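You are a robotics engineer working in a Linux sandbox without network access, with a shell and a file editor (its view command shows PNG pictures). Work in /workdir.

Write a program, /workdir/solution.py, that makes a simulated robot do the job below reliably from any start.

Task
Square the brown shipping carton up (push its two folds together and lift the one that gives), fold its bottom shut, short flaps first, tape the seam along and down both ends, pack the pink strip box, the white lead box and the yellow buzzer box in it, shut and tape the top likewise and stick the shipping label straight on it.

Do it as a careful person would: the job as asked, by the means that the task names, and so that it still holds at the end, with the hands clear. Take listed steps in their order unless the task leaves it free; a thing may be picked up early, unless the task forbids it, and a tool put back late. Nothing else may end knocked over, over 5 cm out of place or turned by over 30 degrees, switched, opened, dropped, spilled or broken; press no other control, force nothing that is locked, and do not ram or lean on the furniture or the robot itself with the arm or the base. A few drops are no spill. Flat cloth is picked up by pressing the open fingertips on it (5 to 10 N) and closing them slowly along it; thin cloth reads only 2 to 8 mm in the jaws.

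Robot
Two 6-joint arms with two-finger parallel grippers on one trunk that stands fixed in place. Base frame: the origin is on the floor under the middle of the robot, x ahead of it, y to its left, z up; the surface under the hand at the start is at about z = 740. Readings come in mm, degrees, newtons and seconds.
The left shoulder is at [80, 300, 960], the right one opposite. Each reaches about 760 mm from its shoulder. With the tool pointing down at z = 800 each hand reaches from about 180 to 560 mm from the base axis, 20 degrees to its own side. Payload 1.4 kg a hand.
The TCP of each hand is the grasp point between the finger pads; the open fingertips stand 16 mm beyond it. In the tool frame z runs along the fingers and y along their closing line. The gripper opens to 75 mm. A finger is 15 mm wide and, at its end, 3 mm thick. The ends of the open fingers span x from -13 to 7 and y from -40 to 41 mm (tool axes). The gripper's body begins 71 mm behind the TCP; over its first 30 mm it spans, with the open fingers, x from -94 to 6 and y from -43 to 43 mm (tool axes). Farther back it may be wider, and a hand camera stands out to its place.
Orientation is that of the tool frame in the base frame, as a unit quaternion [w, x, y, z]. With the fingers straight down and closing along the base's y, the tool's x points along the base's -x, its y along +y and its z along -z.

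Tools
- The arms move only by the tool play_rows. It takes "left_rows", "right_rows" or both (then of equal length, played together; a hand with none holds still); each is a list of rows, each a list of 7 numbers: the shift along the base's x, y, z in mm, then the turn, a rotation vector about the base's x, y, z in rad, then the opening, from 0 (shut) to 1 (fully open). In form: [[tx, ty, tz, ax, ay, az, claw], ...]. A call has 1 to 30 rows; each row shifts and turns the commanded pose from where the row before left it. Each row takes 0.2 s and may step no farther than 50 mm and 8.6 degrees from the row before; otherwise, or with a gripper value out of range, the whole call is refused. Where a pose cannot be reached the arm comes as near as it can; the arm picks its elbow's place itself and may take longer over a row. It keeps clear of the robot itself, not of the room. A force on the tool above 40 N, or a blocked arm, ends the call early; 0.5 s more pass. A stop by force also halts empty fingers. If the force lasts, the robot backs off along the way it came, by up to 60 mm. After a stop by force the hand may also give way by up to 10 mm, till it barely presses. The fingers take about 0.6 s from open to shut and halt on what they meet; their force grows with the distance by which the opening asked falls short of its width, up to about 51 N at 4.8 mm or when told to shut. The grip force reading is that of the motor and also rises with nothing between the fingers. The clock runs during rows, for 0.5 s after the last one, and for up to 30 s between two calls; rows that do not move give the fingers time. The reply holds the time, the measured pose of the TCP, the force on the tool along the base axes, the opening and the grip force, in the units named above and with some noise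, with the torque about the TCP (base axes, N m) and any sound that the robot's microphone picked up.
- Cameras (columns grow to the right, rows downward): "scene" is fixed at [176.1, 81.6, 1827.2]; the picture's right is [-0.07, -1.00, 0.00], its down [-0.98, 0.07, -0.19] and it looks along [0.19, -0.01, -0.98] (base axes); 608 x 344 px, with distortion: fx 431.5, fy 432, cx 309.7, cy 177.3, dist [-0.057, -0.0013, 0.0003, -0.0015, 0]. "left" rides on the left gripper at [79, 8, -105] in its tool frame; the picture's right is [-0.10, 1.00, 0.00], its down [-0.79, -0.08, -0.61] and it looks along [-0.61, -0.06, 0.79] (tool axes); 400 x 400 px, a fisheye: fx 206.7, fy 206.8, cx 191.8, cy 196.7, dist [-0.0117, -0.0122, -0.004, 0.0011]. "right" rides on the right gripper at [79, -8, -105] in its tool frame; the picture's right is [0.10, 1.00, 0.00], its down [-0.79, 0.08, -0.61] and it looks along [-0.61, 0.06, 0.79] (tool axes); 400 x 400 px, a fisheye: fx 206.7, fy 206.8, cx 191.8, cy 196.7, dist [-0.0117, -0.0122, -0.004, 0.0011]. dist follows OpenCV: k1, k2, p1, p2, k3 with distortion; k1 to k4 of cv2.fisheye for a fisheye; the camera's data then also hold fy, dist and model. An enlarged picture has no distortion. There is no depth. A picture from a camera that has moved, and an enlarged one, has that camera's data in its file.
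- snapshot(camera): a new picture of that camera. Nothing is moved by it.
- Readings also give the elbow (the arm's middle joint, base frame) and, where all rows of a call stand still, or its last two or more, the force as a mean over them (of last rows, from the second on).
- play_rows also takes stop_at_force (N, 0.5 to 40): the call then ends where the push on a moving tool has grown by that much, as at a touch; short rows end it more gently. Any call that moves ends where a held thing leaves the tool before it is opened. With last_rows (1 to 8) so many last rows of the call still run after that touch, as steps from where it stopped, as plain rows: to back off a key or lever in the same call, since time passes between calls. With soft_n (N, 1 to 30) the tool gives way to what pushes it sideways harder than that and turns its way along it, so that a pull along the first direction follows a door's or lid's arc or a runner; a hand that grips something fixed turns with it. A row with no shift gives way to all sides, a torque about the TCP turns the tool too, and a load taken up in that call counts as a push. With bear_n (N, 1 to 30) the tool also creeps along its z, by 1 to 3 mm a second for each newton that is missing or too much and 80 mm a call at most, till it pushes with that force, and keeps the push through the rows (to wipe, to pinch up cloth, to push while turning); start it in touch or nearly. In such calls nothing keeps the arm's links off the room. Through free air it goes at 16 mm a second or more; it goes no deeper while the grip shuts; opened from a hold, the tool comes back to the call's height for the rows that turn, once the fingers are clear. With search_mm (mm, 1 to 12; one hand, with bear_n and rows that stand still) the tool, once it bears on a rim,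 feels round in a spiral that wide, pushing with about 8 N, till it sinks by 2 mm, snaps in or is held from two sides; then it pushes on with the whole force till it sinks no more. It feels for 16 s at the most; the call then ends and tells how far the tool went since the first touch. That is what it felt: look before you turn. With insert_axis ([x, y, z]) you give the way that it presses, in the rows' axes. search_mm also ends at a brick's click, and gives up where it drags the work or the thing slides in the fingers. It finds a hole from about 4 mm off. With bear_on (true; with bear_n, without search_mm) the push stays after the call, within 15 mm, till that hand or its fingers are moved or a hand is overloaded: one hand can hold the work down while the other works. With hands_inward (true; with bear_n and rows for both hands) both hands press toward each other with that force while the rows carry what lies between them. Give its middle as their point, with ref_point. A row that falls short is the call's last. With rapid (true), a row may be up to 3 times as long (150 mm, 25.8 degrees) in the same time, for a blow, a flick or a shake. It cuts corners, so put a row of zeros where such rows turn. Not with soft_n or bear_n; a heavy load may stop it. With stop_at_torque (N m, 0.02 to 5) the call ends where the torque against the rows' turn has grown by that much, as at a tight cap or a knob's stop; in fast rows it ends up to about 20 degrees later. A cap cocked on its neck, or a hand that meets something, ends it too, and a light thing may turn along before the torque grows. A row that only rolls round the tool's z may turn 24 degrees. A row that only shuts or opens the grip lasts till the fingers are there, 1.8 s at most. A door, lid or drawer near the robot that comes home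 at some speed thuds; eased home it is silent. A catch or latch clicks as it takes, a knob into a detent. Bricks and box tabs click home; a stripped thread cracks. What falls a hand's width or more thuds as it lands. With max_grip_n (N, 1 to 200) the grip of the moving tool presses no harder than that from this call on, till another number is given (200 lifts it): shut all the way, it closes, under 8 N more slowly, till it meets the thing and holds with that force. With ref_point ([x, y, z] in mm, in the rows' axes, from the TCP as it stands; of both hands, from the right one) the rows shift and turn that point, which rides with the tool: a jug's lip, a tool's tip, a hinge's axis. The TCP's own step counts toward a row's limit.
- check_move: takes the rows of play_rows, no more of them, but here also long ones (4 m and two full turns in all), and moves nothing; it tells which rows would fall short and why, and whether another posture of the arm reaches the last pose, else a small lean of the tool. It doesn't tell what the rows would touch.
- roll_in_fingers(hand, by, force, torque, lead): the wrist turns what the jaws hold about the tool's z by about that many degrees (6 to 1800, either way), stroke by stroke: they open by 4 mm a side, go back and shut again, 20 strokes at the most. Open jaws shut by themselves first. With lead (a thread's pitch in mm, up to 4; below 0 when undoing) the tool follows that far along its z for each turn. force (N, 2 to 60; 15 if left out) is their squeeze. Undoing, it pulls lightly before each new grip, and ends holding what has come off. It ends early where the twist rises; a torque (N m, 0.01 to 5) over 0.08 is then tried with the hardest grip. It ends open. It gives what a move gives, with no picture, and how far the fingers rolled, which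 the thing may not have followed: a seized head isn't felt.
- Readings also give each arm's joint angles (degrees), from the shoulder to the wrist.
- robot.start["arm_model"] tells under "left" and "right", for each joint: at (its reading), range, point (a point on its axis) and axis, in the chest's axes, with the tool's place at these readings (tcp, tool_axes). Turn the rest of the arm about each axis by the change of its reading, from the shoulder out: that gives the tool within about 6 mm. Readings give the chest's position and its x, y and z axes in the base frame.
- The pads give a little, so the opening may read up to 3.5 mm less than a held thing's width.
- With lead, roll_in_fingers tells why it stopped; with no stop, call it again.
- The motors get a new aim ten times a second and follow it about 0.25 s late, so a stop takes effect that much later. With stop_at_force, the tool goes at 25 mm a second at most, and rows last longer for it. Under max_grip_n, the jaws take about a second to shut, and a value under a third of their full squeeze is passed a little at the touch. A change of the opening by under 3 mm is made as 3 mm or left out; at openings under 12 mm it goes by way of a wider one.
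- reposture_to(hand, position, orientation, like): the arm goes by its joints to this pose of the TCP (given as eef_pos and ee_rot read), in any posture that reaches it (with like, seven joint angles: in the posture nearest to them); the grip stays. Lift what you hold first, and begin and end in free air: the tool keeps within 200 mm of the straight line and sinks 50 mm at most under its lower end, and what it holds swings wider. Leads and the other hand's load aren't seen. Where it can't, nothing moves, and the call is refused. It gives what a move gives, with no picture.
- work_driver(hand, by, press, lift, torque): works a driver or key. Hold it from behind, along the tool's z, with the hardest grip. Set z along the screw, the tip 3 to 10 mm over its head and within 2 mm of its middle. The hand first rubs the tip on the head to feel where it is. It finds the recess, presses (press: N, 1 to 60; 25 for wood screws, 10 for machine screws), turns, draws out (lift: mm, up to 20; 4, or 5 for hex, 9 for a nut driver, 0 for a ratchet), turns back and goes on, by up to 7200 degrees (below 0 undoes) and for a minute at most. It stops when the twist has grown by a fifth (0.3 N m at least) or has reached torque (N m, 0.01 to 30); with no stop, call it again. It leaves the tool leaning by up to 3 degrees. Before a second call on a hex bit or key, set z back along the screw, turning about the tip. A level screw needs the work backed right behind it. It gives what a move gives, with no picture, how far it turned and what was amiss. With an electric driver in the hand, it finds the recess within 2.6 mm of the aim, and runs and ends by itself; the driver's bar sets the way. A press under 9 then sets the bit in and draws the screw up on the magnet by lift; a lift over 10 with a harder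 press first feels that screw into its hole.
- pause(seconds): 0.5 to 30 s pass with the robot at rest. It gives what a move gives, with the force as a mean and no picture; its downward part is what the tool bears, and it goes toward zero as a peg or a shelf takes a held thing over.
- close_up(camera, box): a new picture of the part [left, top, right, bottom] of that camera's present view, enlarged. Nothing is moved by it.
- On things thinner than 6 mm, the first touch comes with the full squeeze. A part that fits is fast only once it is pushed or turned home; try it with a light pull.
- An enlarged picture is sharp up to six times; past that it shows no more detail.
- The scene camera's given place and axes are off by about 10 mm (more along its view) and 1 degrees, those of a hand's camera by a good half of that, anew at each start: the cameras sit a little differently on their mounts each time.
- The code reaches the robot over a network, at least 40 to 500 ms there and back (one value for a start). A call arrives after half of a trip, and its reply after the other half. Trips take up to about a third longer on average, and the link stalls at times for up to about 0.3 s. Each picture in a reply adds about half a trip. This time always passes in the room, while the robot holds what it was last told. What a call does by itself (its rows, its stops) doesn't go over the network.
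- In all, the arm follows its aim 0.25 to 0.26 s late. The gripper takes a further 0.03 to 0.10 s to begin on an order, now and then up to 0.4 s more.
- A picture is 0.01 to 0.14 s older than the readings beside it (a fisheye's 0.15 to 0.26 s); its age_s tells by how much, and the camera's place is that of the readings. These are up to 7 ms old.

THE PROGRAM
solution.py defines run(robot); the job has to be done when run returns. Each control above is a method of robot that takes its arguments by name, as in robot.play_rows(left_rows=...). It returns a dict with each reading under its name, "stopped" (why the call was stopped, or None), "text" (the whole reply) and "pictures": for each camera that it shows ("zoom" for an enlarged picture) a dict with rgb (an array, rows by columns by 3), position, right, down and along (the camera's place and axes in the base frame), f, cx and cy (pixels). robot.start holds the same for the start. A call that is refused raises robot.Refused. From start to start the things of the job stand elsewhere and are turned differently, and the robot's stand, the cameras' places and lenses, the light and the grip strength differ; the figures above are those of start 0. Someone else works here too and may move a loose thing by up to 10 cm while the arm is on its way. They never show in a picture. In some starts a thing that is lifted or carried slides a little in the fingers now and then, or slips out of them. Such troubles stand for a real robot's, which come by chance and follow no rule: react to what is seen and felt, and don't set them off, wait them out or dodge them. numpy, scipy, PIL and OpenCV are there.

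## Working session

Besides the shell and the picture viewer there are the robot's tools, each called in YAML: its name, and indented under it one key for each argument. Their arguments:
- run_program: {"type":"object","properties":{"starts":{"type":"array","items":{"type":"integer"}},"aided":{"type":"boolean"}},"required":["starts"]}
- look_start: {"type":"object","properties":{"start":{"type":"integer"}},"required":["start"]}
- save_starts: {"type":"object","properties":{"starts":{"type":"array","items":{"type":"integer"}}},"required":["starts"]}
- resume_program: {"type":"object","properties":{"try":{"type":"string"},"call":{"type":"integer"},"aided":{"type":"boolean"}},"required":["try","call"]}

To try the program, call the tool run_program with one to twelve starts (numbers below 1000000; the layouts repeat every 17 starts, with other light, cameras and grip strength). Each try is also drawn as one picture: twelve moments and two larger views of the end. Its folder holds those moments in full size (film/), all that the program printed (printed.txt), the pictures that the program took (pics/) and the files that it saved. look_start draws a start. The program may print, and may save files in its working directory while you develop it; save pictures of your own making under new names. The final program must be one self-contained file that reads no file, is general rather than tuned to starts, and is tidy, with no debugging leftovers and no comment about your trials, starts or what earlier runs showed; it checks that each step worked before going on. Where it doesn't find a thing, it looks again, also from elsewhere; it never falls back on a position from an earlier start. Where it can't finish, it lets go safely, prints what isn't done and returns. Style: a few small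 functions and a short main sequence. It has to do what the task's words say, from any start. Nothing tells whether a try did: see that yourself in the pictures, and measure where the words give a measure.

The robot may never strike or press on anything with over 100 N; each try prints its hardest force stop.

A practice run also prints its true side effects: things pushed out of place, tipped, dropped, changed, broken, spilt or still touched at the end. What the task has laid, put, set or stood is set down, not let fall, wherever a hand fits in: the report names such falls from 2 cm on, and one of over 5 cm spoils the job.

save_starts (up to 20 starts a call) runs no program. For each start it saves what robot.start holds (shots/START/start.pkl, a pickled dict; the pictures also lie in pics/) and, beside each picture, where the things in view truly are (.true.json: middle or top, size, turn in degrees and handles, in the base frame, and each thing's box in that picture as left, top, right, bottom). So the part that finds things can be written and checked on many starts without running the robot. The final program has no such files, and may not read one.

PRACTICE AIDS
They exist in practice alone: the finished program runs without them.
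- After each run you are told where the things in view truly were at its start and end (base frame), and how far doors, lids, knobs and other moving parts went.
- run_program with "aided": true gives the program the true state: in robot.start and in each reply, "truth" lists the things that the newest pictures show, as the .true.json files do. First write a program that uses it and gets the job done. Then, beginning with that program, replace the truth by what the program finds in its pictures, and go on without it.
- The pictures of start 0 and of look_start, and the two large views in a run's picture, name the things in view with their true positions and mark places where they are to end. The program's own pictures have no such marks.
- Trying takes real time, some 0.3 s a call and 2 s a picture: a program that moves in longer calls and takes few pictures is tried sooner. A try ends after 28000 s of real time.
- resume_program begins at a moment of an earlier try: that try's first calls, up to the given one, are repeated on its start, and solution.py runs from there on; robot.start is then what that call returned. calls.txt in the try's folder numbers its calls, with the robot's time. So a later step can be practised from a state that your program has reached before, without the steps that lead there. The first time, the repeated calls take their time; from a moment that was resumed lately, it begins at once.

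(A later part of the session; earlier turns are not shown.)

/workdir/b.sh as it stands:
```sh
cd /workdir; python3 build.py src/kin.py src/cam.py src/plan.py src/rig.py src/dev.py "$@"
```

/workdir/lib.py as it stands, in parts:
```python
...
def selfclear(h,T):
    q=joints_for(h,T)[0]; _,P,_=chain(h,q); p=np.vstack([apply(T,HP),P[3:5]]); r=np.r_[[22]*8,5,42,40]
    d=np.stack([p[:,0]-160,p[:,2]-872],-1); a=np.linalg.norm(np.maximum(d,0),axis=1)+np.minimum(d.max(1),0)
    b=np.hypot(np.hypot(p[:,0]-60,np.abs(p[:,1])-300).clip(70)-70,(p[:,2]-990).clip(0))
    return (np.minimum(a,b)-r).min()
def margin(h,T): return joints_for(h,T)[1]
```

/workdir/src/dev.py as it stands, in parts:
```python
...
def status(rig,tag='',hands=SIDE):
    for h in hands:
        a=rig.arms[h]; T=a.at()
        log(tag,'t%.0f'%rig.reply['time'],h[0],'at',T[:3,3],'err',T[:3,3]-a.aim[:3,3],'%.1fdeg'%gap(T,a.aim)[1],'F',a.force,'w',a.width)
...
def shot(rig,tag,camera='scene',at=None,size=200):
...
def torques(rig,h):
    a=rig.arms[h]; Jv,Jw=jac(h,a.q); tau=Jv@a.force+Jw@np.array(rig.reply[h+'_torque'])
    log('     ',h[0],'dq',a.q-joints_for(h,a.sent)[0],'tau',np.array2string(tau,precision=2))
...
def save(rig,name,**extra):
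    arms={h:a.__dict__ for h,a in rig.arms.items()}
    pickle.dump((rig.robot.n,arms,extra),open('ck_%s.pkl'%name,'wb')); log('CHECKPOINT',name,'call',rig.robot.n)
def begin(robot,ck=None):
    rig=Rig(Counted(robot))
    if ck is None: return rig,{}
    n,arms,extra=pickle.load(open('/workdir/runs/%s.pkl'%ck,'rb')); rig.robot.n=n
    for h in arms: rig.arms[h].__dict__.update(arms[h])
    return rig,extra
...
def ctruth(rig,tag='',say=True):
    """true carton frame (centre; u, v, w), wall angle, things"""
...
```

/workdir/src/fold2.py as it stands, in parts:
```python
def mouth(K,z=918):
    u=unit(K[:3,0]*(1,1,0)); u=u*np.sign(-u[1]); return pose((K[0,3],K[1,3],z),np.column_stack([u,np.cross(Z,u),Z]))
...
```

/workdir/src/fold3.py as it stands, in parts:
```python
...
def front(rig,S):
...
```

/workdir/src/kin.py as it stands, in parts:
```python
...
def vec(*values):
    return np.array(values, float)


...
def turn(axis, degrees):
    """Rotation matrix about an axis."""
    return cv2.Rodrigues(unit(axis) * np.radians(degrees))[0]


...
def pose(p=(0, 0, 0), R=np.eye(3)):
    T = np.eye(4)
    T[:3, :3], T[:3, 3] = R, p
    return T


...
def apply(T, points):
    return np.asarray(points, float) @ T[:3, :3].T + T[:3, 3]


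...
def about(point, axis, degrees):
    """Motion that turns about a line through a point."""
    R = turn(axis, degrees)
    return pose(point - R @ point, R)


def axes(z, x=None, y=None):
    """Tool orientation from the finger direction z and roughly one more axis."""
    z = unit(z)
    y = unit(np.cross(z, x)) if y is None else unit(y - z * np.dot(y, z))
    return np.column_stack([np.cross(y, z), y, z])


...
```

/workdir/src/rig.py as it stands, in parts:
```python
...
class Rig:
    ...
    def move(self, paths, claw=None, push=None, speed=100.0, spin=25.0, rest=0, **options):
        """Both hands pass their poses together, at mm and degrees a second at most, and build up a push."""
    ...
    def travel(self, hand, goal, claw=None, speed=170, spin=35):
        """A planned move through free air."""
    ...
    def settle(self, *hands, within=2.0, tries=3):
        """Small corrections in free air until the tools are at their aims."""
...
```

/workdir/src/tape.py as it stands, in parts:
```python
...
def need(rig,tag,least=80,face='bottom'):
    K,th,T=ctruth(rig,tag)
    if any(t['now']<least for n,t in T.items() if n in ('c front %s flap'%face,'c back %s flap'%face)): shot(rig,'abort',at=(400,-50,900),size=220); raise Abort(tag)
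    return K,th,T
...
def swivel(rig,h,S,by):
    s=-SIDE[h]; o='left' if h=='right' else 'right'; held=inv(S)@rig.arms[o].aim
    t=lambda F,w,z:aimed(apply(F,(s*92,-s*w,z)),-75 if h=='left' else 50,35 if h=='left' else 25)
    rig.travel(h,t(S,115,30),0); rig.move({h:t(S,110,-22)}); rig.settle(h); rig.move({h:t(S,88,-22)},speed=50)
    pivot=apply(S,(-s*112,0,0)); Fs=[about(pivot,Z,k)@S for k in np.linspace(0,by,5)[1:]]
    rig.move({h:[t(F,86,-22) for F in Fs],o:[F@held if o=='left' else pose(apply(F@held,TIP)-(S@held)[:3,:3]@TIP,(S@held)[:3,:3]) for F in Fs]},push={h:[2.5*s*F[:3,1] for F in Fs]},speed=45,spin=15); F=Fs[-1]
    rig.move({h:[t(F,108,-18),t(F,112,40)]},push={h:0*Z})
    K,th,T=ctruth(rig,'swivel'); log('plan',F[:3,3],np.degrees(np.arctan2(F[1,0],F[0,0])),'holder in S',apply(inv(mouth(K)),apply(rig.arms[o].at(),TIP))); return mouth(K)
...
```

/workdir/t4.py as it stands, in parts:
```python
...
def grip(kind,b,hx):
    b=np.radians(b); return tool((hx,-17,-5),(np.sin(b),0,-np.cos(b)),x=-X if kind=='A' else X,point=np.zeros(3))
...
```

```bash
cd /workdir; for f in dev sq stand fold2 e18 fold3 gun tape e28; do echo "#### $f"; cat src/$f.py; done; cat lib.py
```

```text
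#### dev
import pickle, os, time
np.set_printoptions(precision=1,suppress=True,linewidth=200)
_logf=open('log.txt','w')
def log(*a): print(*a,file=_logf,flush=True)
def status(rig,tag='',hands=SIDE):
    for h in hands:
        a=rig.arms[h]; T=a.at()
        log(tag,'t%.0f'%rig.reply['time'],h[0],'at',T[:3,3],'err',T[:3,3]-a.aim[:3,3],'%.1fdeg'%gap(T,a.aim)[1],'F',a.force,'w',a.width)
SHOTS=[]
def shot(rig,tag,camera='scene',at=None,size=200):
    box=None
    if at is not None:
        v=View(rig.robot.start['pictures'][camera]) if camera=='scene' and 'scene' in rig.robot.start.get('pictures',{}) else rig.look(camera)
        c=v.project(vec(*at)); r=size*v.f[0]/np.linalg.norm(vec(*at)-v.T[:3,3]); H,W=v.rgb.shape[:2]; a=W/H
        box=[max(0,c[0]-r*a),max(0,c[1]-r),min(W,c[0]+r*a),min(H,c[1]+r)]
    v=rig.look(camera,box); cv2.imwrite('s%02d_%s.png'%(len(SHOTS),tag),v.rgb[:,:,::-1]); v.tag=tag; SHOTS.append(v)
    pickle.dump([s.__dict__ for s in SHOTS],open('shots.pkl','wb'))
    return v
def cal0(rig):
    rig.arms['left'].offset=vec(-0.5,-0.8,-0.38,-3.0,-0.65,0.13); rig.arms['right'].offset=vec(-0.5,-0.7,-0.1,2.8,0.25,0.76)
    for a in rig.arms.values(): a.aim=a.at()
def truth(rig,cam='scene',say=True,r=None):
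    r=r or rig.robot.snapshot(camera=cam); T={t['name'].replace('brown shipping carton','c').strip():t for t in r['truth']}
    if say: log('   T:',' '.join('%s=%.0f'%(''.join(w[0] for w in n.split()[1:]) if not n.startswith('c b') else 'K'+''.join(w[0] for w in n.split()[2:]),t['now']) for n,t in sorted(T.items()) if 'now' in t), {n:(t.get('centre',t.get('top')),t['yaw'],t.get('tilt')) for n,t in T.items() if n in ('c','c inside')})
    return T
def tool(p,z,x=None,y=None,point=TIP):
    R=axes(z,x=x,y=y); return pose(np.asarray(p,float)-R@point,R)
def jac(h,q,point=(0,0,0)):
    T,P,ax=chain(h,q); return np.cross(ax,apply(T,point)-P)/1000, ax
def torques(rig,h):
    a=rig.arms[h]; Jv,Jw=jac(h,a.q); tau=Jv@a.force+Jw@np.array(rig.reply[h+'_torque'])
    log('     ',h[0],'dq',a.q-joints_for(h,a.sent)[0],'tau',np.array2string(tau,precision=2))
def brief(rig,cam='scene'):
    T=truth(rig,cam,False); c=T.get('c',{}); w=[T[n]['now'] for n in ('c left wall','c right wall') if n in T]
    log('     wall',w,c.get('centre'),c.get('yaw'),c.get('tilt'),'back',T.get('c back wall',{}).get('centre')); return T
def flat_frame(T):
    t=T['c inside']; R=turn(Z,t['yaw']); return pose(vec(*t['top'][:2],740)+44.5*R[:,1],R)
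class Counted:
    """Counts calls, so that a stage can be resumed."""
    def __init__(s,robot,n=0): s.__dict__.update(_r=robot,n=n,start=robot.start,Refused=robot.Refused)
    def __getattr__(s,k):
        f=getattr(s._r,k)
        def g(**a):
            s.n+=1; return f(**a)
        return g
def save(rig,name,**extra):
    arms={h:a.__dict__ for h,a in rig.arms.items()}
    pickle.dump((rig.robot.n,arms,extra),open('ck_%s.pkl'%name,'wb')); log('CHECKPOINT',name,'call',rig.robot.n)
def begin(robot,ck=None):
    rig=Rig(Counted(robot))
    if ck is None: return rig,{}
    n,arms,extra=pickle.load(open('/workdir/runs/%s.pkl'%ck,'rb')); rig.robot.n=n
    for h in arms: rig.arms[h].__dict__.update(arms[h])
    return rig,extra
def ang(rig,tag='',cam='scene'):
    T=truth(rig,cam,False); k={'left':'l','right':'r','front':'f','back':'b'}
    s=' '.join('%s%s=%.0f'%(k[n.split()[1]],n.split()[2][0].upper(),t['now']) for n,t in sorted(T.items()) if 'now' in t and (abs(t['now'])>1) and n!='c back wall')
    c=T.get('c',{}); log('  ',tag,s,c.get('centre',''),c.get('yaw',''),c.get('tilt','')); return T
HAND_PTS=np.array([(0,40,16),(0,-40,16),(-94,43,-71),(-94,-43,-71),(0,75,-71),(0,-75,-71),(-94,43,-101),(-94,-43,-101),(100,0,-95),(100,0,-125),(-44,0,-166),(-80,0,-166)],float)
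def can(rig,h,poses):
    prev=rig.arms[h].sent; rows=[]
    for B in poses: rows.append(np.r_[B[:3,3]-prev[:3,3],rotvec(B[:3,:3]@prev[:3,:3].T),1].tolist()); prev=B
    return rig.robot.check_move(**{h+'_rows':rows})['text']
def cparts(th):
    c,s=np.cos(np.radians(th)),np.sin(np.radians(th)); P={}
    for n,p,h in (('front',(-75*c,-75*s-2),50.5),('back',(75*c,75*s+2),50.5),('left',(-110-2*s,2*c),46.5),('right',(110+2*s,-2*c),46.5)):
        P['c %s wall'%n if n!='front' else 'c']=('centre',vec(p[0],0,p[1]))
        P['c %s bottom flap'%n]=('pivot',vec(p[0],-h,p[1])); P['c %s top flap'%n]=('pivot',vec(p[0],h,p[1]))
    return P
def ctruth(rig,tag='',say=True):
    """true carton frame (centre; u, v, w), wall angle, things"""
    T={}
    for c in ('scene','left','right'):
        T.update(truth(rig,c,False))
        if sum(k.startswith('c ') for k in T)>=7: break
    th=next((T[k]['now'] if k!='c back wall' else 180-T[k]['now'] for k in ('c left wall','c right wall','c back wall') if k in T),90)
    P=cparts(th); ks=[k for k in P if k in T]; A=[P[k][1] for k in ks]; B=[vec(*T[k][P[k][0]]) for k in ks]; a,b=np.mean(A,0),np.mean(B,0)
    A=[p-a for p in A]; B=[p-b for p in B]
    for k in ks:
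        if 'flap' in k and k.split()[1] in('front','back'):
            A.append(X*60*(1 if k in('c back bottom flap','c front top flap') else -1)); B.append(60*vec(*T[k]['axis']))
    R=Rotation.align_vectors(np.array(B),np.array(A))[0].as_matrix(); K=pose(b-R@a,R)
    if say:
        s=' '.join('%s%s=%.0f'%(n.split()[1][0],n.split()[2][0].upper(),t['now']) for n,t in sorted(T.items()) if 'flap' in n and abs(t['now'])>1)
        log('  ',tag,'th=%.0f'%th,s,'| c',K[:3,3],'yaw %.1f'%np.degrees(np.arctan2(R[1,0],R[0,0])),'uz %.2f'%R[2,0],'v',np.array2string(R[:,1],precision=2),[(n,t) for n,t in T.items() if 'tape' in n and 'gun' not in n] or '')
    note(rig,K,th,T); return K,th,T
def note(rig,K,th,T):
    c,s=np.cos(np.radians(th)),np.sin(np.radians(th)); hv=128
    rig.blocks['carton']=(K,(114+75*abs(c),hv,75*s+4))
    for k,t in T.items():
        if 'box' in k or 'feeder' in k: rig.blocks[k]=(pose(t['centre'],turn(Z,t['yaw'])),vec(*t.get('size',(120,118,75)))/2)
    rig.blocks.setdefault('leaflet',(pose((760,100,900)),(130,260,170)))
#### sq
def square0(rig):
    cal0(rig); L,R=rig.arms['left'],rig.arms['right']
    C=pose((392,86,740),turn(Z,-87)); u,v=C[:3,0],C[:3,1]
    P=lambda a,z:apply(C,(a,0,z))
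    G=12
    l=lambda a,z,k=0.7:tool(P(a,z),-Z+k*u,x=-v); r=lambda a,z,k=0.58:tool(P(a,z),-Z-k*u,x=-v,point=TIP+(0,G/2+3,0))
    rig.move({'left':l(-122,60,0),'right':r(380,60)},claw={'left':0,'right':G/75})
    rig.move({'left':l(-122,3,0),'right':r(380,15)},speed=60); rig.settle('left','right')
    rig.move({'left':l(-25,0,0)},speed=30); rig.move({'left':l(-35,3,0)},speed=30)
    C=flat_frame(truth(rig)); u,v=C[:3,0],C[:3,1]
    rig.move({'left':l(-120,4),'right':r(272,12)},speed=60); rig.settle('left','right')
    rig.move({'left':l(-118,0),'right':r(268,5)},speed=30)
    rig.move({'left':l(-113,0),'right':r(258,5)},speed=30); status(rig,'touch')
    rig.move({'left':l(-113,0),'right':r(258,7)},push={'left':18*u-3*Z,'right':-18*u},speed=30)
    for th,F in ((7,18),(12,16),(18,13),(25,10),(45,7),(70,5),(86,4)):
        a=np.radians(th); k=0.58+th/90*0.3
        rig.move({'left':l(-114,0),'right':r(110+150*np.cos(a),4+150*np.sin(a),k)},push={'left':F*u-3*Z,'right':-F*(u*np.cos(a*.4)+Z*np.sin(a*.3))},speed=40)
    ang(rig,'squared'); return C
#### stand
def stand0(rig,K,th,S,g=28,b=38,up=-50):
    L,R=rig.arms['left'],rig.arms['right']; u,v=K[:3,0],K[:3,1]
    B=K@pose(cparts(th)['c back wall'][1]); edge=apply(B,(up,-127.5,0)); far=apply(K,cparts(th)['c'][1]+(0,127.5,-2))
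    gg,bb=np.radians([g,b]); f=v*np.cos(gg)-Z*np.sin(gg); n=v*np.sin(gg)+Z*np.cos(gg)
    Rt=axes(f*np.cos(bb)+u*np.sin(bb),x=-u)
    P=lambda tilt,off,deep=22:pose(apply(about(far,u,-tilt),edge)+f*deep+n*off,Rt)
    rig.move({'left':shifted(L.aim,-35*u+15*Z)},push={'left':0*Z}); rig.move({'left':shifted(L.aim,-10*u+60*Z)})
    rig.travel('left',shifted(P(0,8,-30),-25*u),60/75); rig.settle('left')
    rig.move({'left':[shifted(P(0,10,0),-12*u),P(0,22)]},speed=50); rig.settle('left'); status(rig,'under',['left']); ctruth(rig,'under')
    rig.move({'left':P(1,11)},claw={'left':26/75},speed=60); ctruth(rig,'26')
    goals={'left':[P(8,6),P(16,2),P(24,0)],'right':[shifted(R.aim,30*u+40*Z),shifted(R.aim,70*u+50*Z)]}
    if not rig.move(goals,claw={'left':0},push={'right':0*Z},speed=160): rig.move({h:p[-1] for h,p in goals.items()},claw={'left':0})
    ctruth(rig,'0'); status(rig,'shut'); shot(rig,'shut',at=(380,0,880),size=200)
    rig.move({'right':shifted(R.aim,90*u-40*v-20*Z),'left':shifted(L.aim,25*Z)}); ctruth(rig,'free')
    A=L.aim; Bq=S@pose((up,77,77-22+8),axes((np.sin(bb),0,-np.cos(bb)),x=-X))
    rig.move({'left':[shifted(blend(A,Bq,s),Z*48*np.sin(np.pi*s)) for s in np.linspace(0,1,7)[1:]]}); rig.settle('left'); ctruth(rig,'hang'); status(rig,'hang',['left'])
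def hold_back(rig,S,lift=0):
    t=lambda p:end_tool(S,1,p,40)
    rig.travel('right',t((105,77,100+lift)),50/75); rig.settle('right'); rig.move({'right':t((52,77,42+lift))},speed=60); rig.settle('right'); rig.grip({'right':0}); status(rig,'back',['right'])
#### fold2
def mouth(K,z=918):
    u=unit(K[:3,0]*(1,1,0)); u=u*np.sign(-u[1]); return pose((K[0,3],K[1,3],z),np.column_stack([u,np.cross(Z,u),Z]))
def end_tool(S,side,p,b,lean=0,finger=0):
    """Tool entering the mouth from one end, jaws across the seam, fingertips at p."""
    b=np.radians(b); R=turn(X,lean)@axes(vec(-side*np.sin(b),0,-np.cos(b)),x=vec(side,0,-1))
    return S@pose(vec(*p)-R@TIP-turn(X,lean)@Y*finger,R)
def both(f): return {h:f(-SIDE[h]) for h in SIDE}
SHORT=[(150,40,52,26,15,0),(105,40,52,26,15,4),(85,40,50,26,15,5),(70,38,44,28,15,4),(60,22,24,32,8,3),(56,8,-3,38,3,3),(60,0,-27,42,0,3)]
def short(rig,h,S):
    s=-SIDE[h]; P=[end_tool(S,s,(s*u,w,z),b,lean) for u,w,z,b,lean,f in SHORT]
    F=[-f*(s*S[:3,0]*np.cos(a)+Z*np.sin(a)) for (*_,f),a in zip(SHORT,np.radians([0,0,10,35,65,90,105]))]
    rig.move({h:P[0]},{h:0},{h:0*Z}); rig.settle(h)
    rig.move({h:P[1:4]},push={h:F[1:4]},speed=20); ctruth(rig,'short')
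    rig.move({h:P[4:]},push={h:F[4:]},speed=30); ctruth(rig,'short'); status(rig,'short',[h])
    rig.move({h:[end_tool(S,s,p,42) for p in ((s*75,0,25),(s*150,10,70))]},push={h:0*Z},speed=70); ctruth(rig,'short free')
def fork(rig,S):
    L,R=rig.arms['left'],rig.arms['right']; u=S[:3,0]; b=52
    t=lambda p:end_tool(S,1,p,b)
    rig.move({'right':[t((150,60,70)),t((125,70,45))]},{'right':50/75}); rig.settle('right')
    rig.move({'right':[t((70,72,32)),t((56,74,5))]},push={'right':[0*Z,-2*Z]},speed=50); rig.settle('right'); rig.grip({'right':12/75}); ctruth(rig,'fork')
    unpinch(rig,'left',S)
    rig.move({'left':[end_tool(S,-1,p,45) for p in ((-150,-20,70),(-65,-25,40),(-58,-25,0))]},{'left':0},{'left':[0*Z,0*Z,-2.5*Z]},speed=60); ctruth(rig,'pressed')
    P=R.aim; pivot=apply(S,(0,72,-2))
    rig.move({'right':[about(pivot,u,a)@P for a in (12,25)]},spin=12); rig.grip({'right':0})
    rig.move({'right':[about(pivot,u,a)@P for a in (42,60)]},spin=12); ctruth(rig,'roll'); status(rig,'roll',['right'])
def back(rig,S):
    L,R=rig.arms['left'],rig.arms['right']; u=S[:3,0]; t=lambda p:end_tool(S,-1,p,30)
    rig.move({'left':[t((-70,-30,40)),t((-60,-15,65)),t((-50,27,55))]},push={'left':0*Z}); rig.settle('left')
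    rig.move({'left':t((-50,25,34))},push={'left':-4*Z},speed=30); ctruth(rig,'touch'); status(rig,'touch')
    rig.grip({'right':14/75}); P=R.aim
    rig.move({'right':[shifted(P,-P[:3,2]*d+u*d*.2) for d in (30,95)],'left':[t((-50,24,28)),t((-50,22,6))]},push={'right':0*Z,'left':[-5*Z,-9*Z]},speed=40); ctruth(rig,'out'); status(rig,'out'); shot(rig,'out',at=(380,0,900),size=200)
def front(rig,S):
    L,R=rig.arms['left'],rig.arms['right']; u=S[:3,0]; t=lambda p:end_tool(S,1,p,66)
    rig.swing({'right':t((140,-77,72))},{'right':45/75}); rig.settle('right'); rig.move({'right':t((76,-77,46))},speed=60); rig.settle('right'); rig.grip({'right':0}); ctruth(rig,'pinch')
    P=R.aim; pivot=apply(S,(0,-77,0))
    rig.move({'right':[about(pivot,u,-a)@P for a in (10,20,30,40,50,58)]},push={'right':-2*Z},spin=10); ctruth(rig,'roll'); status(rig,'roll'); shot(rig,'roll',at=(380,0,900),size=200)
def press(rig,S):
    L,R=rig.arms['left'],rig.arms['right']; u=S[:3,0]; t=lambda p:end_tool(S,-1,p,30)
    rig.move({'left':[t((-55,26,35)),t((-70,20,70))]},push={'left':0*Z}); ctruth(rig,'free')
    rig.move({'left':t((-72,0,66))},{'left':56/75}); rig.settle('left'); rig.move({'left':t((-72,0,38))},push={'left':-7*Z},speed=30); ctruth(rig,'touch'); status(rig,'touch')
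    rig.grip({'right':20/75}); P=R.aim; Q=about(P[:3,3],u,14)@P
    rig.move({'right':[shifted(blend(P,Q,d/60),-P[:3,2]*d) for d in (30,60)],'left':[t((-72,0,34)),t((-72,0,28))]},push={'right':0*Z,'left':-8*Z},speed=40); ctruth(rig,'out')
    rig.move({'left':t((-72,0,7))},{'left':40/75},{'left':-12*Z},speed=30); ctruth(rig,'shut'); status(rig,'shut'); shot(rig,'shut',at=(380,0,900),size=200)
def pinch(rig,h,S,b=42):
    s=-SIDE[h]; t=lambda p:end_tool(S,s,p,b)
    rig.move({h:[t((s*150,40,80)),t((s*105,77,95))]},{h:60/75}); rig.settle(h); rig.move({h:t((s*52,77,42))},speed=60); rig.settle(h); rig.grip({h:0})
    rig.move({h:rig.arms[h].aim},push={h:-2*Z}); status(rig,'pinch',[h])
def unpinch(rig,h,S,b=42):
    s=-SIDE[h]; t=lambda p:end_tool(S,s,p,b)
    rig.grip({h:60/75}); rig.move({h:[t((s*85,77,70)),t((s*125,72,85)),t((s*160,50,80))]},push={h:0*Z})
#### e18
def run(robot):
    rig,ex=begin(robot,'047_start0/ck_held'); L,R=rig.arms['left'],rig.arms['right']; S,th=ex['S'],ex['th']
    lt=lambda p:end_tool(S,-1,p,48,finger=38); u=S[:3,0]
    def wall(t,d=100,o=10,h=-20):
        t=np.radians(t); return (-110-d*np.cos(t)-o*np.sin(t),75-d*np.sin(t)+o*np.cos(t),h)
    rig.travel('left',lt(wall(th,o=60,h=40)),1)
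    rig.move({'left':lt(wall(th,o=35))}); rig.settle('left')
    rig.move({'left':[lt(wall(t)) for t in np.linspace(th,122,12)],'right':shifted(R.aim,-9*Z)},push={'left':[3*u]*12},speed=60); ctruth(rig,'pushed')
    rig.move({'left':lt((-185,10,10))},push={'left':0*u},speed=70); ctruth(rig,'rest')
    short(rig,'left',S); save(rig,'short1',S=S)
    K,th,T=ctruth(rig,'later')
    if T['c left bottom flap']['now']<45: return
    pinch(rig,'left',S); unpinch(rig,'right',S); K,th,T=ctruth(rig,'handed'); S=mouth(K)
    short(rig,'right',S); K,th,T=ctruth(rig,'later'); S=mouth(K); save(rig,'short2',S=S)
    close_longs(rig,S); save(rig,'shut',S=S)
#### fold3
def flap_tool(S,a=0,r=54,u=88,b=69):
    """The left hand's fingers astride the far long flap, which is folded by a."""
    return about(apply(S,(0,77,0)),S[:3,0],a)@end_tool(S,-1,(-u,77,r),b)
def take_flap(rig,S):
    rig.move({'left':[flap_tool(S,0,70,155),flap_tool(S,0,62,128)]},{'left':55/75},{'left':0*Z}); rig.settle('left')
    rig.move({'left':flap_tool(S)},speed=60); rig.settle('left'); rig.grip({'left':0}); status(rig,'pinch',['left'])
def bridge_tool(S,p,b=47,yaw=14):
    b=np.radians(b); R=turn(Z,yaw)@axes((-np.sin(b),0,-np.cos(b)),x=(-1,0,1)); return S@pose(vec(*p)-R@TIP,R)
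def bridge(rig,S):
    L,R=rig.arms['left'],rig.arms['right']
    rig.travel('right',bridge_tool(S,(40,-30,100)),0); rig.move({'right':bridge_tool(S,(-50,-44,55))}); rig.settle('right')
    rig.move({'right':bridge_tool(S,(-52,-44,2))},push={'right':-4*Z},speed=40); ctruth(rig,'bridge'); status(rig,'bridge'); shot(rig,'bridge',at=(380,-30,900),size=200)
    rig.move({'left':[flap_tool(S,a) for a in (14,27,40)]},spin=14); ctruth(rig,'40'); status(rig,'40')
    rig.move({'right':[bridge_tool(S,(-40,-44,40)),bridge_tool(S,(20,-44,100))]},push={'right':0*Z})
    rig.move({'left':[flap_tool(S,a) for a in (52,62,69)]},spin=14); ctruth(rig,'76'); status(rig,'76'); save(rig,'rolled',S=S)
def arc(S,a,u=10,r=58):
    """The right hand's near fingertip on the near long flap, which is folded by a."""
    a=np.radians(a); return end_tool(S,1,(u,-77+r*np.sin(a)-5*np.cos(a)+38,r*np.cos(a)+4*np.sin(a)),34)
def front(rig,S):
    L,R=rig.arms['left'],rig.arms['right']; t=lambda *p:end_tool(S,1,p,34)
    rig.travel('right',shifted(arc(S,-14),40*Z),1); rig.move({'right':arc(S,-14)}); rig.settle('right')
    rig.move({'right':[arc(S,a,r=55) for a in (0,15,30,45)]+[t(10,0,30)]},speed=35); rig.settle('right'); ctruth(rig,'front'); status(rig,'front')
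    rig.move({'right':t(10,0,14)},{'right':60/75},{'right':-3*Z},speed=30); ctruth(rig,'cover'); status(rig,'cover')
    rig.grip({'left':16/75}); rig.move({'left':[flap_tool(S,70,58,112),flap_tool(S,70,62,150)]},speed=40); K,th,T=ctruth(rig,'out'); S=mouth(K)
    rig.move({'right':t(10,0,3)},{'right':50/75},{'right':-8*Z},speed=30); K,th,T=ctruth(rig,'shut'); status(rig,'shut'); S=mouth(K)
    l=lambda *p:end_tool(S,-1,p,34)
    rig.move({'left':[l(-150,10,70),l(-85,0,30)]},{'left':1}); rig.settle('left'); rig.move({'left':l(-85,0,3)},push={'left':-8*Z},speed=30)
    rig.move({'right':[t(20,0,30),t(80,0,70)]},push={'right':0*Z}); K,th,T=ctruth(rig,'left holds'); status(rig,'shut')
    shot(rig,'shut',at=(380,-30,900),size=200); save(rig,'shut',S=mouth(K))
#### gun
ROLLER=vec(141.5,-50.5,0)
GRIP_A=tool((-58,-17,-6),(np.sin(.44),0,-np.cos(.44)),x=-X,point=np.zeros(3))
GRIP_B=tool((-38,-17,-5),-Z,x=X,point=np.zeros(3))
GUN_BALLS=[(-135,-17,0,22),(-95,-17,0,22),(-50,-17,0,25),(36,8,0,62),(100,-30,0,36),(138,-48,0,32)]
def carry_gun(arm,H):
    I=inv(H); arm.weight,arm.weight_at,arm.point=4.7,apply(I,(20,-5,0)),apply(I,ROLLER); arm.held=[(*apply(I,b[:3]),b[3]) for b in GUN_BALLS]
def drop_load(arm): arm.weight,arm.point,arm.held=0.0,TIP,()
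def gun_at(p,s,a):
    """Gun frame with the roller's middle at p, travel s, lean a."""
    a=np.radians(a); xg=-np.cos(a)*Z+np.sin(a)*s; yg=-np.sin(a)*Z-np.cos(a)*s
    R=np.column_stack([xg,yg,np.cross(xg,yg)]); return pose(p-R@ROLLER,R)
def gunlog(rig,H,tag,cam='scene'):
    T=truth(rig,cam,False); g=T.get('red tape gun'); R=rig.arms['right']; G=R.at()@inv(H)
    log(tag,'gun',g and (g['centre'],g['yaw'],g['tilt']),'mine',G[:3,3],'roller',apply(G,ROLLER),'err',apply(R.at(),R.point)-apply(R.aim,R.point),'F',R.force,[(n,{k:v for k,v in t.items() if k not in('name','box')}) for n,t in T.items() if 'tape' in n and 'gun' not in n],[l for l in rig.reply['text'].split('\n') if 'sound' in l or 'hear' in l]); return g
def pick_gun(rig,G,H):
    R=rig.arms['right']; rig.travel('right',shifted(G@H,75*Z),0.75); rig.settle('right'); rig.move({'right':G@H},speed=60); rig.settle('right'); rig.grip({'right':0}); carry_gun(R,H)
    rig.move({'right':shifted(G@H,40*Z)},speed=50)
def put_gun(rig,G,H):
    R=rig.arms['right']; rig.move({'right':shifted(G@H,25*Z)},speed=80); rig.settle('right'); rig.move({'right':shifted(G@H,-2*Z)},speed=30); drop_load(R); rig.move({'right':G@H}); rig.grip({'right':.75}); rig.move({'right':shifted(G@H,75*Z)})
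#### tape
class Abort(Exception): pass
def need(rig,tag,least=80,face='bottom'):
    K,th,T=ctruth(rig,tag)
    if any(t['now']<least for n,t in T.items() if n in ('c front %s flap'%face,'c back %s flap'%face)): shot(rig,'abort',at=(400,-50,900),size=220); raise Abort(tag)
    return K,th,T
def natural(h,p,tilt=25,roll=0):
    out=unit((np.asarray(p,float)-arm_base(h))*(1,1,0)); a=np.radians(tilt)
    return tool(p,out*np.sin(a)-Z*np.cos(a),x=turn(out*np.sin(a)-Z*np.cos(a),roll)@(-out-Z))
def SF(c,psi,z): return pose((*c,z),turn(Z,psi-180))
def grip_b(b=15,hx=-42):
    b=np.radians(b); return tool((hx,-17,-5),(np.sin(b),0,-np.cos(b)),x=X,point=np.zeros(3))
def true_h(rig,H):
    R=rig.arms['right']; g=gunlog(rig,H,'true'); G=R.at()@inv(H); G[:3,3]=g['centre']; H=inv(G)@R.at(); carry_gun(R,H); return H
def aimed(p,az,tilt,roll=0):
    d=turn(Z,az)@vec(np.sin(np.radians(tilt)),0,-np.cos(np.radians(tilt))); return tool(p,d,x=turn(d,roll)@-Z)
def heard(rig): return [l for l in rig.reply['text'].split('\n') if 'hear' in l]
def far_down(rig,S,a=69):
    t=lambda *p:end_tool(S,1,p,30)
    rig.travel('right',t(72,32,60),0); rig.settle('right'); rig.move({'right':t(72,32,19)},push={'right':-2*Z},speed=40); ctruth(rig,'touch')
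    rig.grip({'left':16/75}); rig.move({'left':[flap_tool(S,a+1,58,112),flap_tool(S,a+1,62,150)]},speed=40); K,th,T=ctruth(rig,'out'); S=mouth(K)
    rig.move({'right':t(72,34,3)},push={'right':-6*Z},speed=30); K,th,T=ctruth(rig,'far down'); status(rig,'far down',['right']); return mouth(K)
def near_down(rig,S,u=-72,r=56):
    t=lambda *p:end_tool(S,-1,p,34)
    def arc(a):
        a=np.radians(a); return t(u,-77+r*np.sin(a)-5*np.cos(a)+38,r*np.cos(a)+4*np.sin(a))
    rig.travel('left',shifted(arc(-16),45*Z),1); rig.move({'left':arc(-16)}); rig.settle('left')
    rig.move({'left':[arc(a) for a in (0,15,30,45)]+[t(u,0,30)]},speed=40); rig.settle('left'); ctruth(rig,'near')
    rig.move({'left':t(u,0,3)},push={'left':-7*Z},speed=30); K,th,T=need(rig,'shut'); status(rig,'shut',['left']); return mouth(K)
def cover(rig,h,S):
    s=-SIDE[h]; t=lambda *p:end_tool(S,s,p,34)
    rig.travel(h,t(s*85,0,35),1); rig.settle(h); rig.move({h:t(s*85,0,3)},push={h:-6*Z},speed=30)
def lift(rig,h,by=45): rig.move({h:shifted(rig.arms[h].aim,by*Z)},push={h:0*Z})
def swivel(rig,h,S,by):
    s=-SIDE[h]; o='left' if h=='right' else 'right'; held=inv(S)@rig.arms[o].aim
    t=lambda F,w,z:aimed(apply(F,(s*92,-s*w,z)),-75 if h=='left' else 50,35 if h=='left' else 25)
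    rig.travel(h,t(S,115,30),0); rig.move({h:t(S,110,-22)}); rig.settle(h); rig.move({h:t(S,88,-22)},speed=50)
    pivot=apply(S,(-s*112,0,0)); Fs=[about(pivot,Z,k)@S for k in np.linspace(0,by,5)[1:]]
    rig.move({h:[t(F,86,-22) for F in Fs],o:[F@held if o=='left' else pose(apply(F@held,TIP)-(S@held)[:3,:3]@TIP,(S@held)[:3,:3]) for F in Fs]},push={h:[2.5*s*F[:3,1] for F in Fs]},speed=45,spin=15); F=Fs[-1]
    rig.move({h:[t(F,108,-18),t(F,112,40)]},push={h:0*Z})
    K,th,T=ctruth(rig,'swivel'); log('plan',F[:3,3],np.degrees(np.arctan2(F[1,0],F[0,0])),'holder in S',apply(inv(mouth(K)),apply(rig.arms[o].at(),TIP))); return mouth(K)
def fetch_gun(rig,G,H):
    pick_gun(rig,G,GRIP_A)
    G2=pose((375,-400,769),turn(Z,58)); rig.move({'right':[shifted(blend(G,G2,s)@GRIP_A,40*Z) for s in (.25,.5,.75,1)]}); put_gun(rig,G2,GRIP_A); g=gunlog(rig,GRIP_A,'put','right')
    G2=pose(g['centre'],turn(Z,g['yaw'])); rig.blocks['gun']=(G2,(160,70,32))
    pick_gun(rig,G2,H); del rig.blocks['gun']; gunlog(rig,H,'B','right'); rig.move({'right':shifted(rig.arms['right'].aim,100*Z)})
def stroke(rig,S,H,F=5):
    L,R=rig.arms['left'],rig.arms['right']; u=S[:3,0]; t=lambda uu,h,a:gun_at(apply(S,(uu,0,h)),-u,a)@H
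    def go(tag,P,f,**k):
        rig.move({'right':P},push={'right':f},**k); log(tag,'roller',apply(inv(S),apply(R.at(),R.point)),'F',R.force,heard(rig))
    rig.move({'right':t(140,-52,25)}); rig.settle('right')
    go('touch',t(126,-52,25),-F*u,speed=25); go('up',t(126,-16,25),-F*u,speed=25); ctruth(rig)
    go('corner',[t(130,-10,25),t(130,16,24),t(108,22,22)],0*u,speed=40)
    go('top',[t(104,14,22),t(5,14,18)],[-F*Z,-F*Z],speed=35); ctruth(rig)
    l=lambda uu,w,z:aimed(apply(S,(uu,w,z)),-100,55,-60)
    rig.move({'left':[shifted(L.aim,30*Z),shifted(L.aim,45*Z+60*S[:3,1]),l(-20,190,60)]},push={'left':0*Z}); ctruth(rig,'left off')
    go('end',[t(-40,14,0),t(-96,14,-25)],-F*Z,speed=35); ctruth(rig)
    rig.move({'left':[l(40,130,50),l(40,50,35)]}); rig.move({'left':l(40,50,0)},push={'left':-10*Z},speed=40); status(rig,'hold',['left']); save(rig,'hold',S=S,H=H)
    finish(rig,S,H,F)
def finish(rig,S,H,F=5):
    L,R=rig.arms['left'],rig.arms['right']; u=S[:3,0]; t=lambda uu,h,a:gun_at(apply(S,(uu,0,h)),-u,a)@H
    def go(tag,P,f,**k):
        rig.move({'right':P},push={'right':f},**k); log(tag,'roller',apply(inv(S),apply(R.at(),R.point)),'F',R.force,heard(rig))
    l=lambda uu,w,z:aimed(apply(S,(uu,w,z)),-100,55,-60)
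    go('corner',[t(-104,20,-30),t(-134,18,-48),t(-136,-16,-55)],0*u,speed=40)
    go('touch',t(-126,-18,-55),F*u,speed=25); ctruth(rig); go('down',t(-126,-58,-55),F*u,speed=25); ctruth(rig); shot(rig,'down',at=(380,0,900),size=220)
    go('tilt',t(-132,-58,-28),0.6*F*u,spin=14); go('pull',t(-160,-72,-25),0*u,speed=30); ctruth(rig)
    rig.move({'left':[l(40,55,35),l(-20,190,60)]},push={'left':0*Z})
#### e28
def run(robot):
    rig,ex=begin(robot,'066_start0/ck_rolled'); S=ex['S']; L,R=rig.arms['left'],rig.arms['right']
    K,th,T=ctruth(rig); S=far_down(rig,S); psi=lambda S:np.degrees(np.arctan2(-S[1,0],-S[0,0]))
    S=swivel(rig,'left',S,(142-psi(S))/2); S=near_down(rig,S); lift(rig,'right'); S=swivel(rig,'right',S,142-psi(S)); need(rig,'turned'); shot(rig,'turned',at=(400,-50,900),size=220); save(rig,'turned',S=S)
    H=grip_b(); fetch_gun(rig,pose((542,-391,769),turn(Z,-10)),H); K,th,T=ctruth(rig); S=mouth(K)
    rig.travel('right',gun_at(apply(S,(155,0,-45)),-S[:3,0],25)@H); rig.settle('right'); H=true_h(rig,H); save(rig,'ready',S=S,H=H)
    stroke(rig,S,H)
    rig.travel('left',natural('left',(330,380,900)))
    rig.move({'right':shifted(R.aim,130*Z)})
    G2=pose((375,-400,769),turn(Z,58)); rig.travel('right',shifted(G2@H,70*Z)); put_gun(rig,G2,H); g=gunlog(rig,H,'put','right'); G2=pose(g['centre'],turn(Z,g['yaw'])); rig.blocks['gun']=(G2,(160,70,32))
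    K,th,T=ctruth(rig); S=mouth(K); rig.travel('left',end_tool(S,-1,(-140,0,25),25),1); shot(rig,'left','left'); shot(rig,'end',at=(380,0,900),size=220); save(rig,'taped',S=S,G=G2)
import sys,pickle,glob,json,os; sys.path.insert(0,'/workdir/src')
from kin import *
from cam import *
np.set_printoptions(precision=2,suppress=True,linewidth=200)
def lastrun(): return sorted(glob.glob('/workdir/runs/*'))[-1]
def draw(v,segs,T=None,scale=1,col=(255,0,255),im=None):
    if im is None: im=cv2.resize(v.rgb[:,:,::-1],None,fx=scale,fy=scale,interpolation=cv2.INTER_CUBIC)
    for a,b in segs:
        px=v.project(np.linspace(a,b,12),T)
        for p,q in zip(px[:-1],px[1:]):
            if np.isfinite(p+q).all() and np.abs(p).max()<5000: cv2.line(im,tuple(((p+.5)*scale*16-8).astype(int)),tuple(((q+.5)*scale*16-8).astype(int)),col,1,cv2.LINE_AA,4)
    return im
def grid(ims,cols,out='/workdir/pics/m.png'):
    H=max(i.shape[0] for i in ims); W=max(i.shape[1] for i in ims); rows=(len(ims)+cols-1)//cols
    o=np.zeros((rows*H,cols*W,3),np.uint8)
    for k,i in enumerate(ims): o[k//cols*H:k//cols*H+i.shape[0],k%cols*W:k%cols*W+i.shape[1]]=i
    cv2.imwrite(out,o)
def loop(pts): return [(np.array(pts[i],float),np.array(pts[(i+1)%len(pts)],float)) for i in range(len(pts))]
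def place(T,segs): return [(apply(T,a),apply(T,b)) for a,b in segs]
def boxsegs(size):
    l,w,h=np.array(size)/2; top=[(l,w,h),(-l,w,h),(-l,-w,h),(l,-w,h)]; bot=[(x,y,-h) for x,y,_ in top]
    return loop(top)+loop(bot)+[(vec(*a),vec(*b)) for a,b in zip(top,bot)]
def shots(run=None):
    out=[]
    for d in pickle.load(open((run or lastrun())+'/shots.pkl','rb')):
        v=View.__new__(View); v.__dict__.update(d); out.append(v)
    return out
def rectify(v,F,x0,x1,y0,y1,s=3,gridmm=20):
    xs=np.arange(x0,x1,1/s); ys=np.arange(y1,y0,-1/s); g=np.stack(np.meshgrid(xs,ys),-1); P=apply(F,np.dstack([g,0*g[...,0]]))
    px=np.nan_to_num(v.project(P),nan=-9).astype(np.float32); im=cv2.remap(v.rgb[:,:,::-1],px[...,0],px[...,1],cv2.INTER_CUBIC)
    for x in range(int(np.ceil(x0/gridmm))*gridmm,int(x1),gridmm):
        cv2.putText(im,str(x),(int((x-x0)*s),10),0,.33,(0,255,255),1)
        for y in range(int(np.ceil(y0/gridmm))*gridmm,int(y1),gridmm):
            cv2.circle(im,(int((x-x0)*s),int((y1-y)*s)),1,(255,255,0),-1); cv2.putText(im,str(y),(0,int((y1-y)*s)),0,.33,(0,255,255),1)
    return im
HP=np.array([(79,8,-105),(79,-8,-105),(-10,85,-85),(-10,-85,-85),(-75,75,-85),(-75,-75,-85),(-94,43,-85),(-94,-43,-85),(0,0,0)],float)
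def selfclear(h,T):
    q=joints_for(h,T)[0]; _,P,_=chain(h,q); p=np.vstack([apply(T,HP),P[3:5]]); r=np.r_[[22]*8,5,42,40]
    d=np.stack([p[:,0]-160,p[:,2]-872],-1); a=np.linalg.norm(np.maximum(d,0),axis=1)+np.minimum(d.max(1),0)
    b=np.hypot(np.hypot(p[:,0]-60,np.abs(p[:,1])-300).clip(70)-70,(p[:,2]-990).clip(0))
    return (np.minimum(a,b)-r).min()
def margin(h,T): return joints_for(h,T)[1]
```

```bash
cd /workdir; cat t6.py | head -30; cat > t8.py <<'E'
from lib import *
TIP=vec(-3,0,16)
def SF(c,psi,z): return pose((*c,z),turn(Z,psi-180))
def end_tool(S,side,p,b,lean=0,finger=0):
    b=np.radians(b); R=turn(X,lean)@axes(vec(-side*np.sin(b),0,-np.cos(b)),x=vec(side,0,-1))
    return S@pose(vec(*p)-R@TIP-turn(X,lean)@Y*finger,R)
for z in (918,843):
  for c in ((385,-45),(385,0),(420,0),(350,0)):
    S=SF(c,90,z); print(z,c)
    for b in (35,45,55,69):
        r=[about(apply(S,(0,-77,0)),S[:3,0],-a)@end_tool(S,1,(80,-77,50),b) for a in (0,20,35,50,65)]
        l=[about(apply(S,(0,77,0)),S[:3,0],a)@end_tool(S,-1,(-80,77,50),b) for a in (0,20,35,50,65)]
        print('  b',b,'R near',[int(margin('right',T)) for T in r],[int(selfclear('right',T)) for T in r],'L far',[int(margin('left',T)) for T in l])
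E
python3 t8.py
```

```text
from t4 import *
def end_tool(S,side,p,b,lean=0,finger=0):
    b=np.radians(b); R=turn(X,lean)@axes(vec(-side*np.sin(b),0,-np.cos(b)),x=vec(side,0,-1))
    return S@pose(vec(*p)-R@TIP-turn(X,lean)@Y*finger,R)
def SF(c,psi,z): return pose((*c,z),turn(Z,psi-180))
if __name__=='__main__':
  for z in (920,845):
    for h,s in (('left',-1),('right',1)):
        for b in (-15,0,15,34):
            print(z,h,b,[round(margin(h,end_tool(SF((420,-60),psi,z),s,(s*85,0,0),b))) for psi in (80,90,110,130,150,160)])
918 (385, -45)
  b 35 R near [29, 7, -9, -28, -52] [126, 175, 201, 207, 210] L far [19, 52, 56, 41, 27]
  b 45 R near [33, 12, -4, -22, -40] [115, 161, 195, 204, 208] L far [30, 56, 53, 37, 24]
  b 55 R near [34, 16, 0, -16, -32] [104, 148, 173, 179, 184] L far [37, 44, 49, 35, 23]
  b 69 R near [19, 18, 5, -9, -24] [92, 131, 142, 145, 148] L far [23, 29, 33, 34, 25]
918 (385, 0)
  b 35 R near [34, 12, -6, -27, -61] [154, 193, 201, 207, 210] L far [18, 51, 52, 36, 21]
  b 45 R near [41, 20, 1, -17, -39] [141, 183, 196, 204, 208] L far [26, 51, 49, 33, 19]
  b 55 R near [38, 28, 10, -8, -28] [129, 164, 173, 179, 184] L far [34, 40, 45, 31, 19]
  b 69 R near [23, 18, 15, 8, -11] [116, 137, 142, 145, 148] L far [20, 24, 27, 29, 23]
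918 (420, 0)
  b 35 R near [32, 7, -14, -53, -88] [178, 223, 233, 240, 244] L far [10, 48, 49, 42, 27]
  b 45 R near [39, 15, -5, -30, -68] [166, 210, 226, 236, 242] L far [19, 49, 47, 40, 26]
  b 55 R near [36, 23, 3, -17, -42] [156, 194, 204, 212, 217] L far [28, 39, 43, 39, 27]
  b 69 R near [22, 17, 15, 0, -21] [145, 170, 174, 178, 181] L far [20, 23, 26, 28, 30]
918 (350, 0)
  b 35 R near [36, 16, 0, -17, -36] [132, 164, 171, 176, 178] L far [24, 53, 47, 30, 15]
  b 45 R near [43, 24, 7, -9, -27] [118, 152, 167, 173, 176] L far [31, 53, 43, 26, 13]
  b 55 R near [39, 30, 16, 0, -18] [105, 135, 143, 148, 152] L far [35, 41, 39, 24, 12]
  b 69 R near [24, 18, 15, 12, -3] [91, 106, 110, 114, 116] L far [21, 25, 28, 24, 15]
843 (385, -45)
  b 35 R near [47, 23, 5, -14, -37] [102, 150, 179, 190, 198] L far [37, 58, 48, 33, 23]
  b 45 R near [44, 28, 10, -8, -28] [93, 140, 168, 182, 193] L far [46, 56, 44, 30, 16]
  b 55 R near [34, 30, 14, -3, -21] [83, 129, 150, 161, 169] L far [37, 44, 41, 28, 11]
  b 69 R near [19, 18, 17, 2, -13] [67, 110, 129, 133, 137] L far [23, 29, 33, 29, 5]
843 (385, 0)
  b 35 R near [52, 28, 9, -12, -45] [102, 150, 179, 190, 198] L far [35, 53, 43, 27, 17]
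  b 45 R near [45, 36, 17, -3, -27] [93, 140, 168, 182, 193] L far [42, 51, 40, 25, 13]
  b 55 R near [38, 30, 25, 5, -17] [83, 129, 150, 161, 169] L far [35, 40, 38, 25, 9]
  b 69 R near [23, 18, 15, 12, 0] [67, 110, 129, 133, 137] L far [20, 24, 27, 28, 6]
843 (420, 0)
  b 35 R near [49, 23, 1, -27, -74] [123, 175, 210, 225, 233] L far [29, 51, 49, 34, 23]
  b 45 R near [47, 31, 9, -14, -55] [116, 166, 201, 216, 228] L far [36, 49, 47, 32, 18]
  b 55 R near [36, 30, 18, -4, -30] [107, 155, 185, 196, 204] L far [34, 39, 43, 33, 16]
  b 69 R near [22, 17, 15, 13, -10] [94, 138, 164, 168, 172] L far [20, 23, 26, 28, 14]
843 (350, 0)
  b 35 R near [45, 33, 15, -3, -24] [89, 129, 144, 155, 163] L far [40, 54, 36, 21, 10]
  b 45 R near [38, 39, 23, 4, -16] [79, 118, 133, 147, 158] L far [45, 49, 32, 18, 7]
  b 55 R near [32, 30, 26, 13, -7] [67, 103, 115, 126, 134] L far [35, 41, 30, 17, 2]
  b 69 R near [23, 18, 15, 12, 8] [47, 86, 94, 98, 102] L far [21, 25, 28, 19, -1]
```

```bash
cd /workdir; cat > src/e31.py <<'E'
def near_tool(S,a=0,r=54,u=88,b=66):
    return about(apply(S,(0,-77,0)),S[:3,0],-a)@end_tool(S,1,(u,-77,r),b)
def crease_near(rig,S,to=34):
    rig.travel('right',near_tool(S,0,70,150),55/75); rig.move({'right':near_tool(S,0,62,128)}); rig.settle('right')
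    rig.move({'right':near_tool(S)},speed=60); rig.settle('right'); rig.grip({'right':0}); status(rig,'pinch',['right'])
    for a in (12,23,to):
        rig.move({'right':near_tool(S,a)},spin=14); ctruth(rig,'roll %d'%a); torques(rig,'right')
    rig.grip({'right':30/75}); rig.move({'right':[near_tool(S,to-8,58,112),near_tool(S,to-10,66,150)]},speed=50); return ctruth(rig,'free')
def run(robot):
    rig,ex=begin(robot,'066_start0/ck_rolled'); S=ex['S']; L,R=rig.arms['left'],rig.arms['right']
    K,th,T=ctruth(rig); K,th,T=crease_near(rig,mouth(K)); S=mouth(K); save(rig,'creased',S=S)
    front(rig,S); K,th,T=need(rig,'shut'); S=mouth(K)
    psi=lambda S:np.degrees(np.arctan2(-S[1,0],-S[0,0]))
    S=swivel(rig,'right',S,(142-psi(S))/2); need(rig,'half'); S=swivel(rig,'right',S,142-psi(S)); need(rig,'turned'); shot(rig,'turned',at=(400,-50,900),size=220); save(rig,'turned',S=S)
E
./b.sh src/fold2.py src/fold3.py src/gun.py src/tape.py src/e31.py
```

```text
(no output)
```

resume_program:
  try: "066_start0"
  call: 127
  aided: true

```text
start 0: the program crashed; ended at 219 s after 43 calls; force stops 0; side effects: ship carton front bottom is still touched; picture: runs/082_start0/film.png
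truly, at the start (base frame, mm): pink strip box middle [420.0, 270.0, 758.0], turned 171.0 degrees; brown shipping carton inside top [348.0, 84.0, 818.0], turned -87.0 degrees; white lead box middle [317.0, 406.0, 759.0], turned -175.0 degrees; yellow buzzer box middle [477.0, 471.0, 757.0], turned 65.0 degrees; shipping label middle [613.0, -229.0, 815.0], turned -101.0 degrees; brown shipping carton back bottom flap middle [311.0, -68.0, 751.0], turned to 0.0 degrees (shut 90.0, open 0.0); brown shipping carton front bottom flap middle [303.0, 81.0, 742.0], turned to 0.0 degrees (shut 90.0, open 0.0); brown shipping carton left bottom flap middle [306.0, 117.0, 748.0], turned to 0.0 degrees (shut 90.0, open 0.0); brown shipping carton back wall middle [400.0, -64.0, 751.0], turned to 178.0 degrees (shut 90.0, open 0.0); brown shipping carton left wall middle [390.0, 121.0, 748.0], turned to 2.0 degrees (shut 90.0, open 0.0); brown shipping carton back top flap middle [489.0, -59.0, 751.0], turned to 0.0 degrees (shut 90.0, open 0.0); brown shipping carton front top flap middle [481.0, 91.0, 742.0], turned to 0.0 degrees (shut 90.0, open 0.0); brown shipping carton left top flap middle [475.0, 126.0, 748.0], turned to 0.0 degrees (shut 90.0, open 0.0)
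truly, at the end (base frame, mm): brown shipping carton middle [486.0, -72.0, 888.0], turned -54.0 degrees; pink strip box middle [420.0, 270.0, 758.0], turned 171.0 degrees; brown shipping carton inside top [553.0, -23.0, 920.0], turned -54.0 degrees; white lead box middle [317.0, 406.0, 759.0], turned -175.0 degrees; yellow buzzer box middle [477.0, 471.0, 757.0], turned 65.0 degrees; shipping label middle [613.0, -229.0, 815.0], turned -101.0 degrees; brown shipping carton front bottom flap middle [505.0, -59.0, 973.0], turned to 14.6 degrees (shut 90.0, open 0.0); brown shipping carton left wall middle [483.0, 62.0, 876.0], turned to 88.6 degrees (shut 90.0, open 0.0); brown shipping carton right bottom flap middle [599.0, -83.0, 924.0], turned to 87.4 degrees (shut 90.0, open 0.0); brown shipping carton back bottom flap middle [602.0, 8.0, 948.0], turned to 38.7 degrees (shut 90.0, open 0.0); brown shipping carton left bottom flap middle [511.0, 35.0, 926.0], turned to 84.1 degrees (shut 90.0, open 0.0); brown shipping carton left top flap middle [472.0, 55.0, 792.0], turned to -1.2 degrees (shut 90.0, open 0.0); brown shipping carton right wall middle [615.0, -119.0, 876.0], turned to 88.6 degrees (shut 90.0, open 0.0); brown shipping carton back wall middle [611.0, 15.0, 865.0], turned to 91.4 degrees (shut 90.0, open 0.0); brown shipping carton front top flap middle [475.0, -80.0, 800.0], turned to -1.2 degrees (shut 90.0, open 0.0); brown shipping carton right top flap middle [605.0, -126.0, 792.0], turned to -0.0 degrees (shut 90.0, open 0.0)
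truly, parts that move: brown shipping carton back bottom flap turns from 90 (shut) to 0 (open) degrees: 0 at the start, 0 to 70.4 on the way, 38.7 at the end; brown shipping carton front bottom flap turns from 90 (shut) to 0 (open) degrees: 0 at the start, -1.3 to 34.4 on the way, 14.6 at the end; brown shipping carton left bottom flap turns from 90 (shut) to 0 (open) degrees: 0 at the start, 0 to 88.3 on the way, 84.1 at the end; brown shipping carton back wall turns from 90 (shut) to 0 (open) degrees: 178 at the start, 90.6 to 178 on the way, 91.4 at the end; brown shipping carton left wall turns from 90 (shut) to 0 (open) degrees: 2 at the start, 2 to 89.4 on the way, 88.6 at the end; brown shipping carton back top flap turns from 90 (shut) to 0 (open) degrees: 0 at the start, -0.4 to 7.3 on the way, 2.5 at the end; brown shipping carton front top flap turns from 90 (shut) to 0 (open) degrees: 0 at the start, -8.3 to 1.2 on the way, -1.2 at the end; brown shipping carton left top flap turns from 90 (shut) to 0 (open) degrees: 0 at the start, -1.3 to 0 on the way, -1.2 at the end
Traceback (most recent call last):
  File "solution.py", line 708, in run
    front(rig,S); K,th,T=need(rig,'shut'); S=mouth(K)
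                         ~~~~^^^^^^^^^^^^
  File "solution.py", line 631, in need
    if any(t['now']<least for n,t in T.items() if n in ('c front %s flap'%face,'c back %s flap'%face)): shot(rig,'abort',at=(400,-50,900),size=220); raise Abort(tag)
                                                                                                                                                     ^^^^^^^^^^^^^^^^
<run_path>.Abort: shut
```

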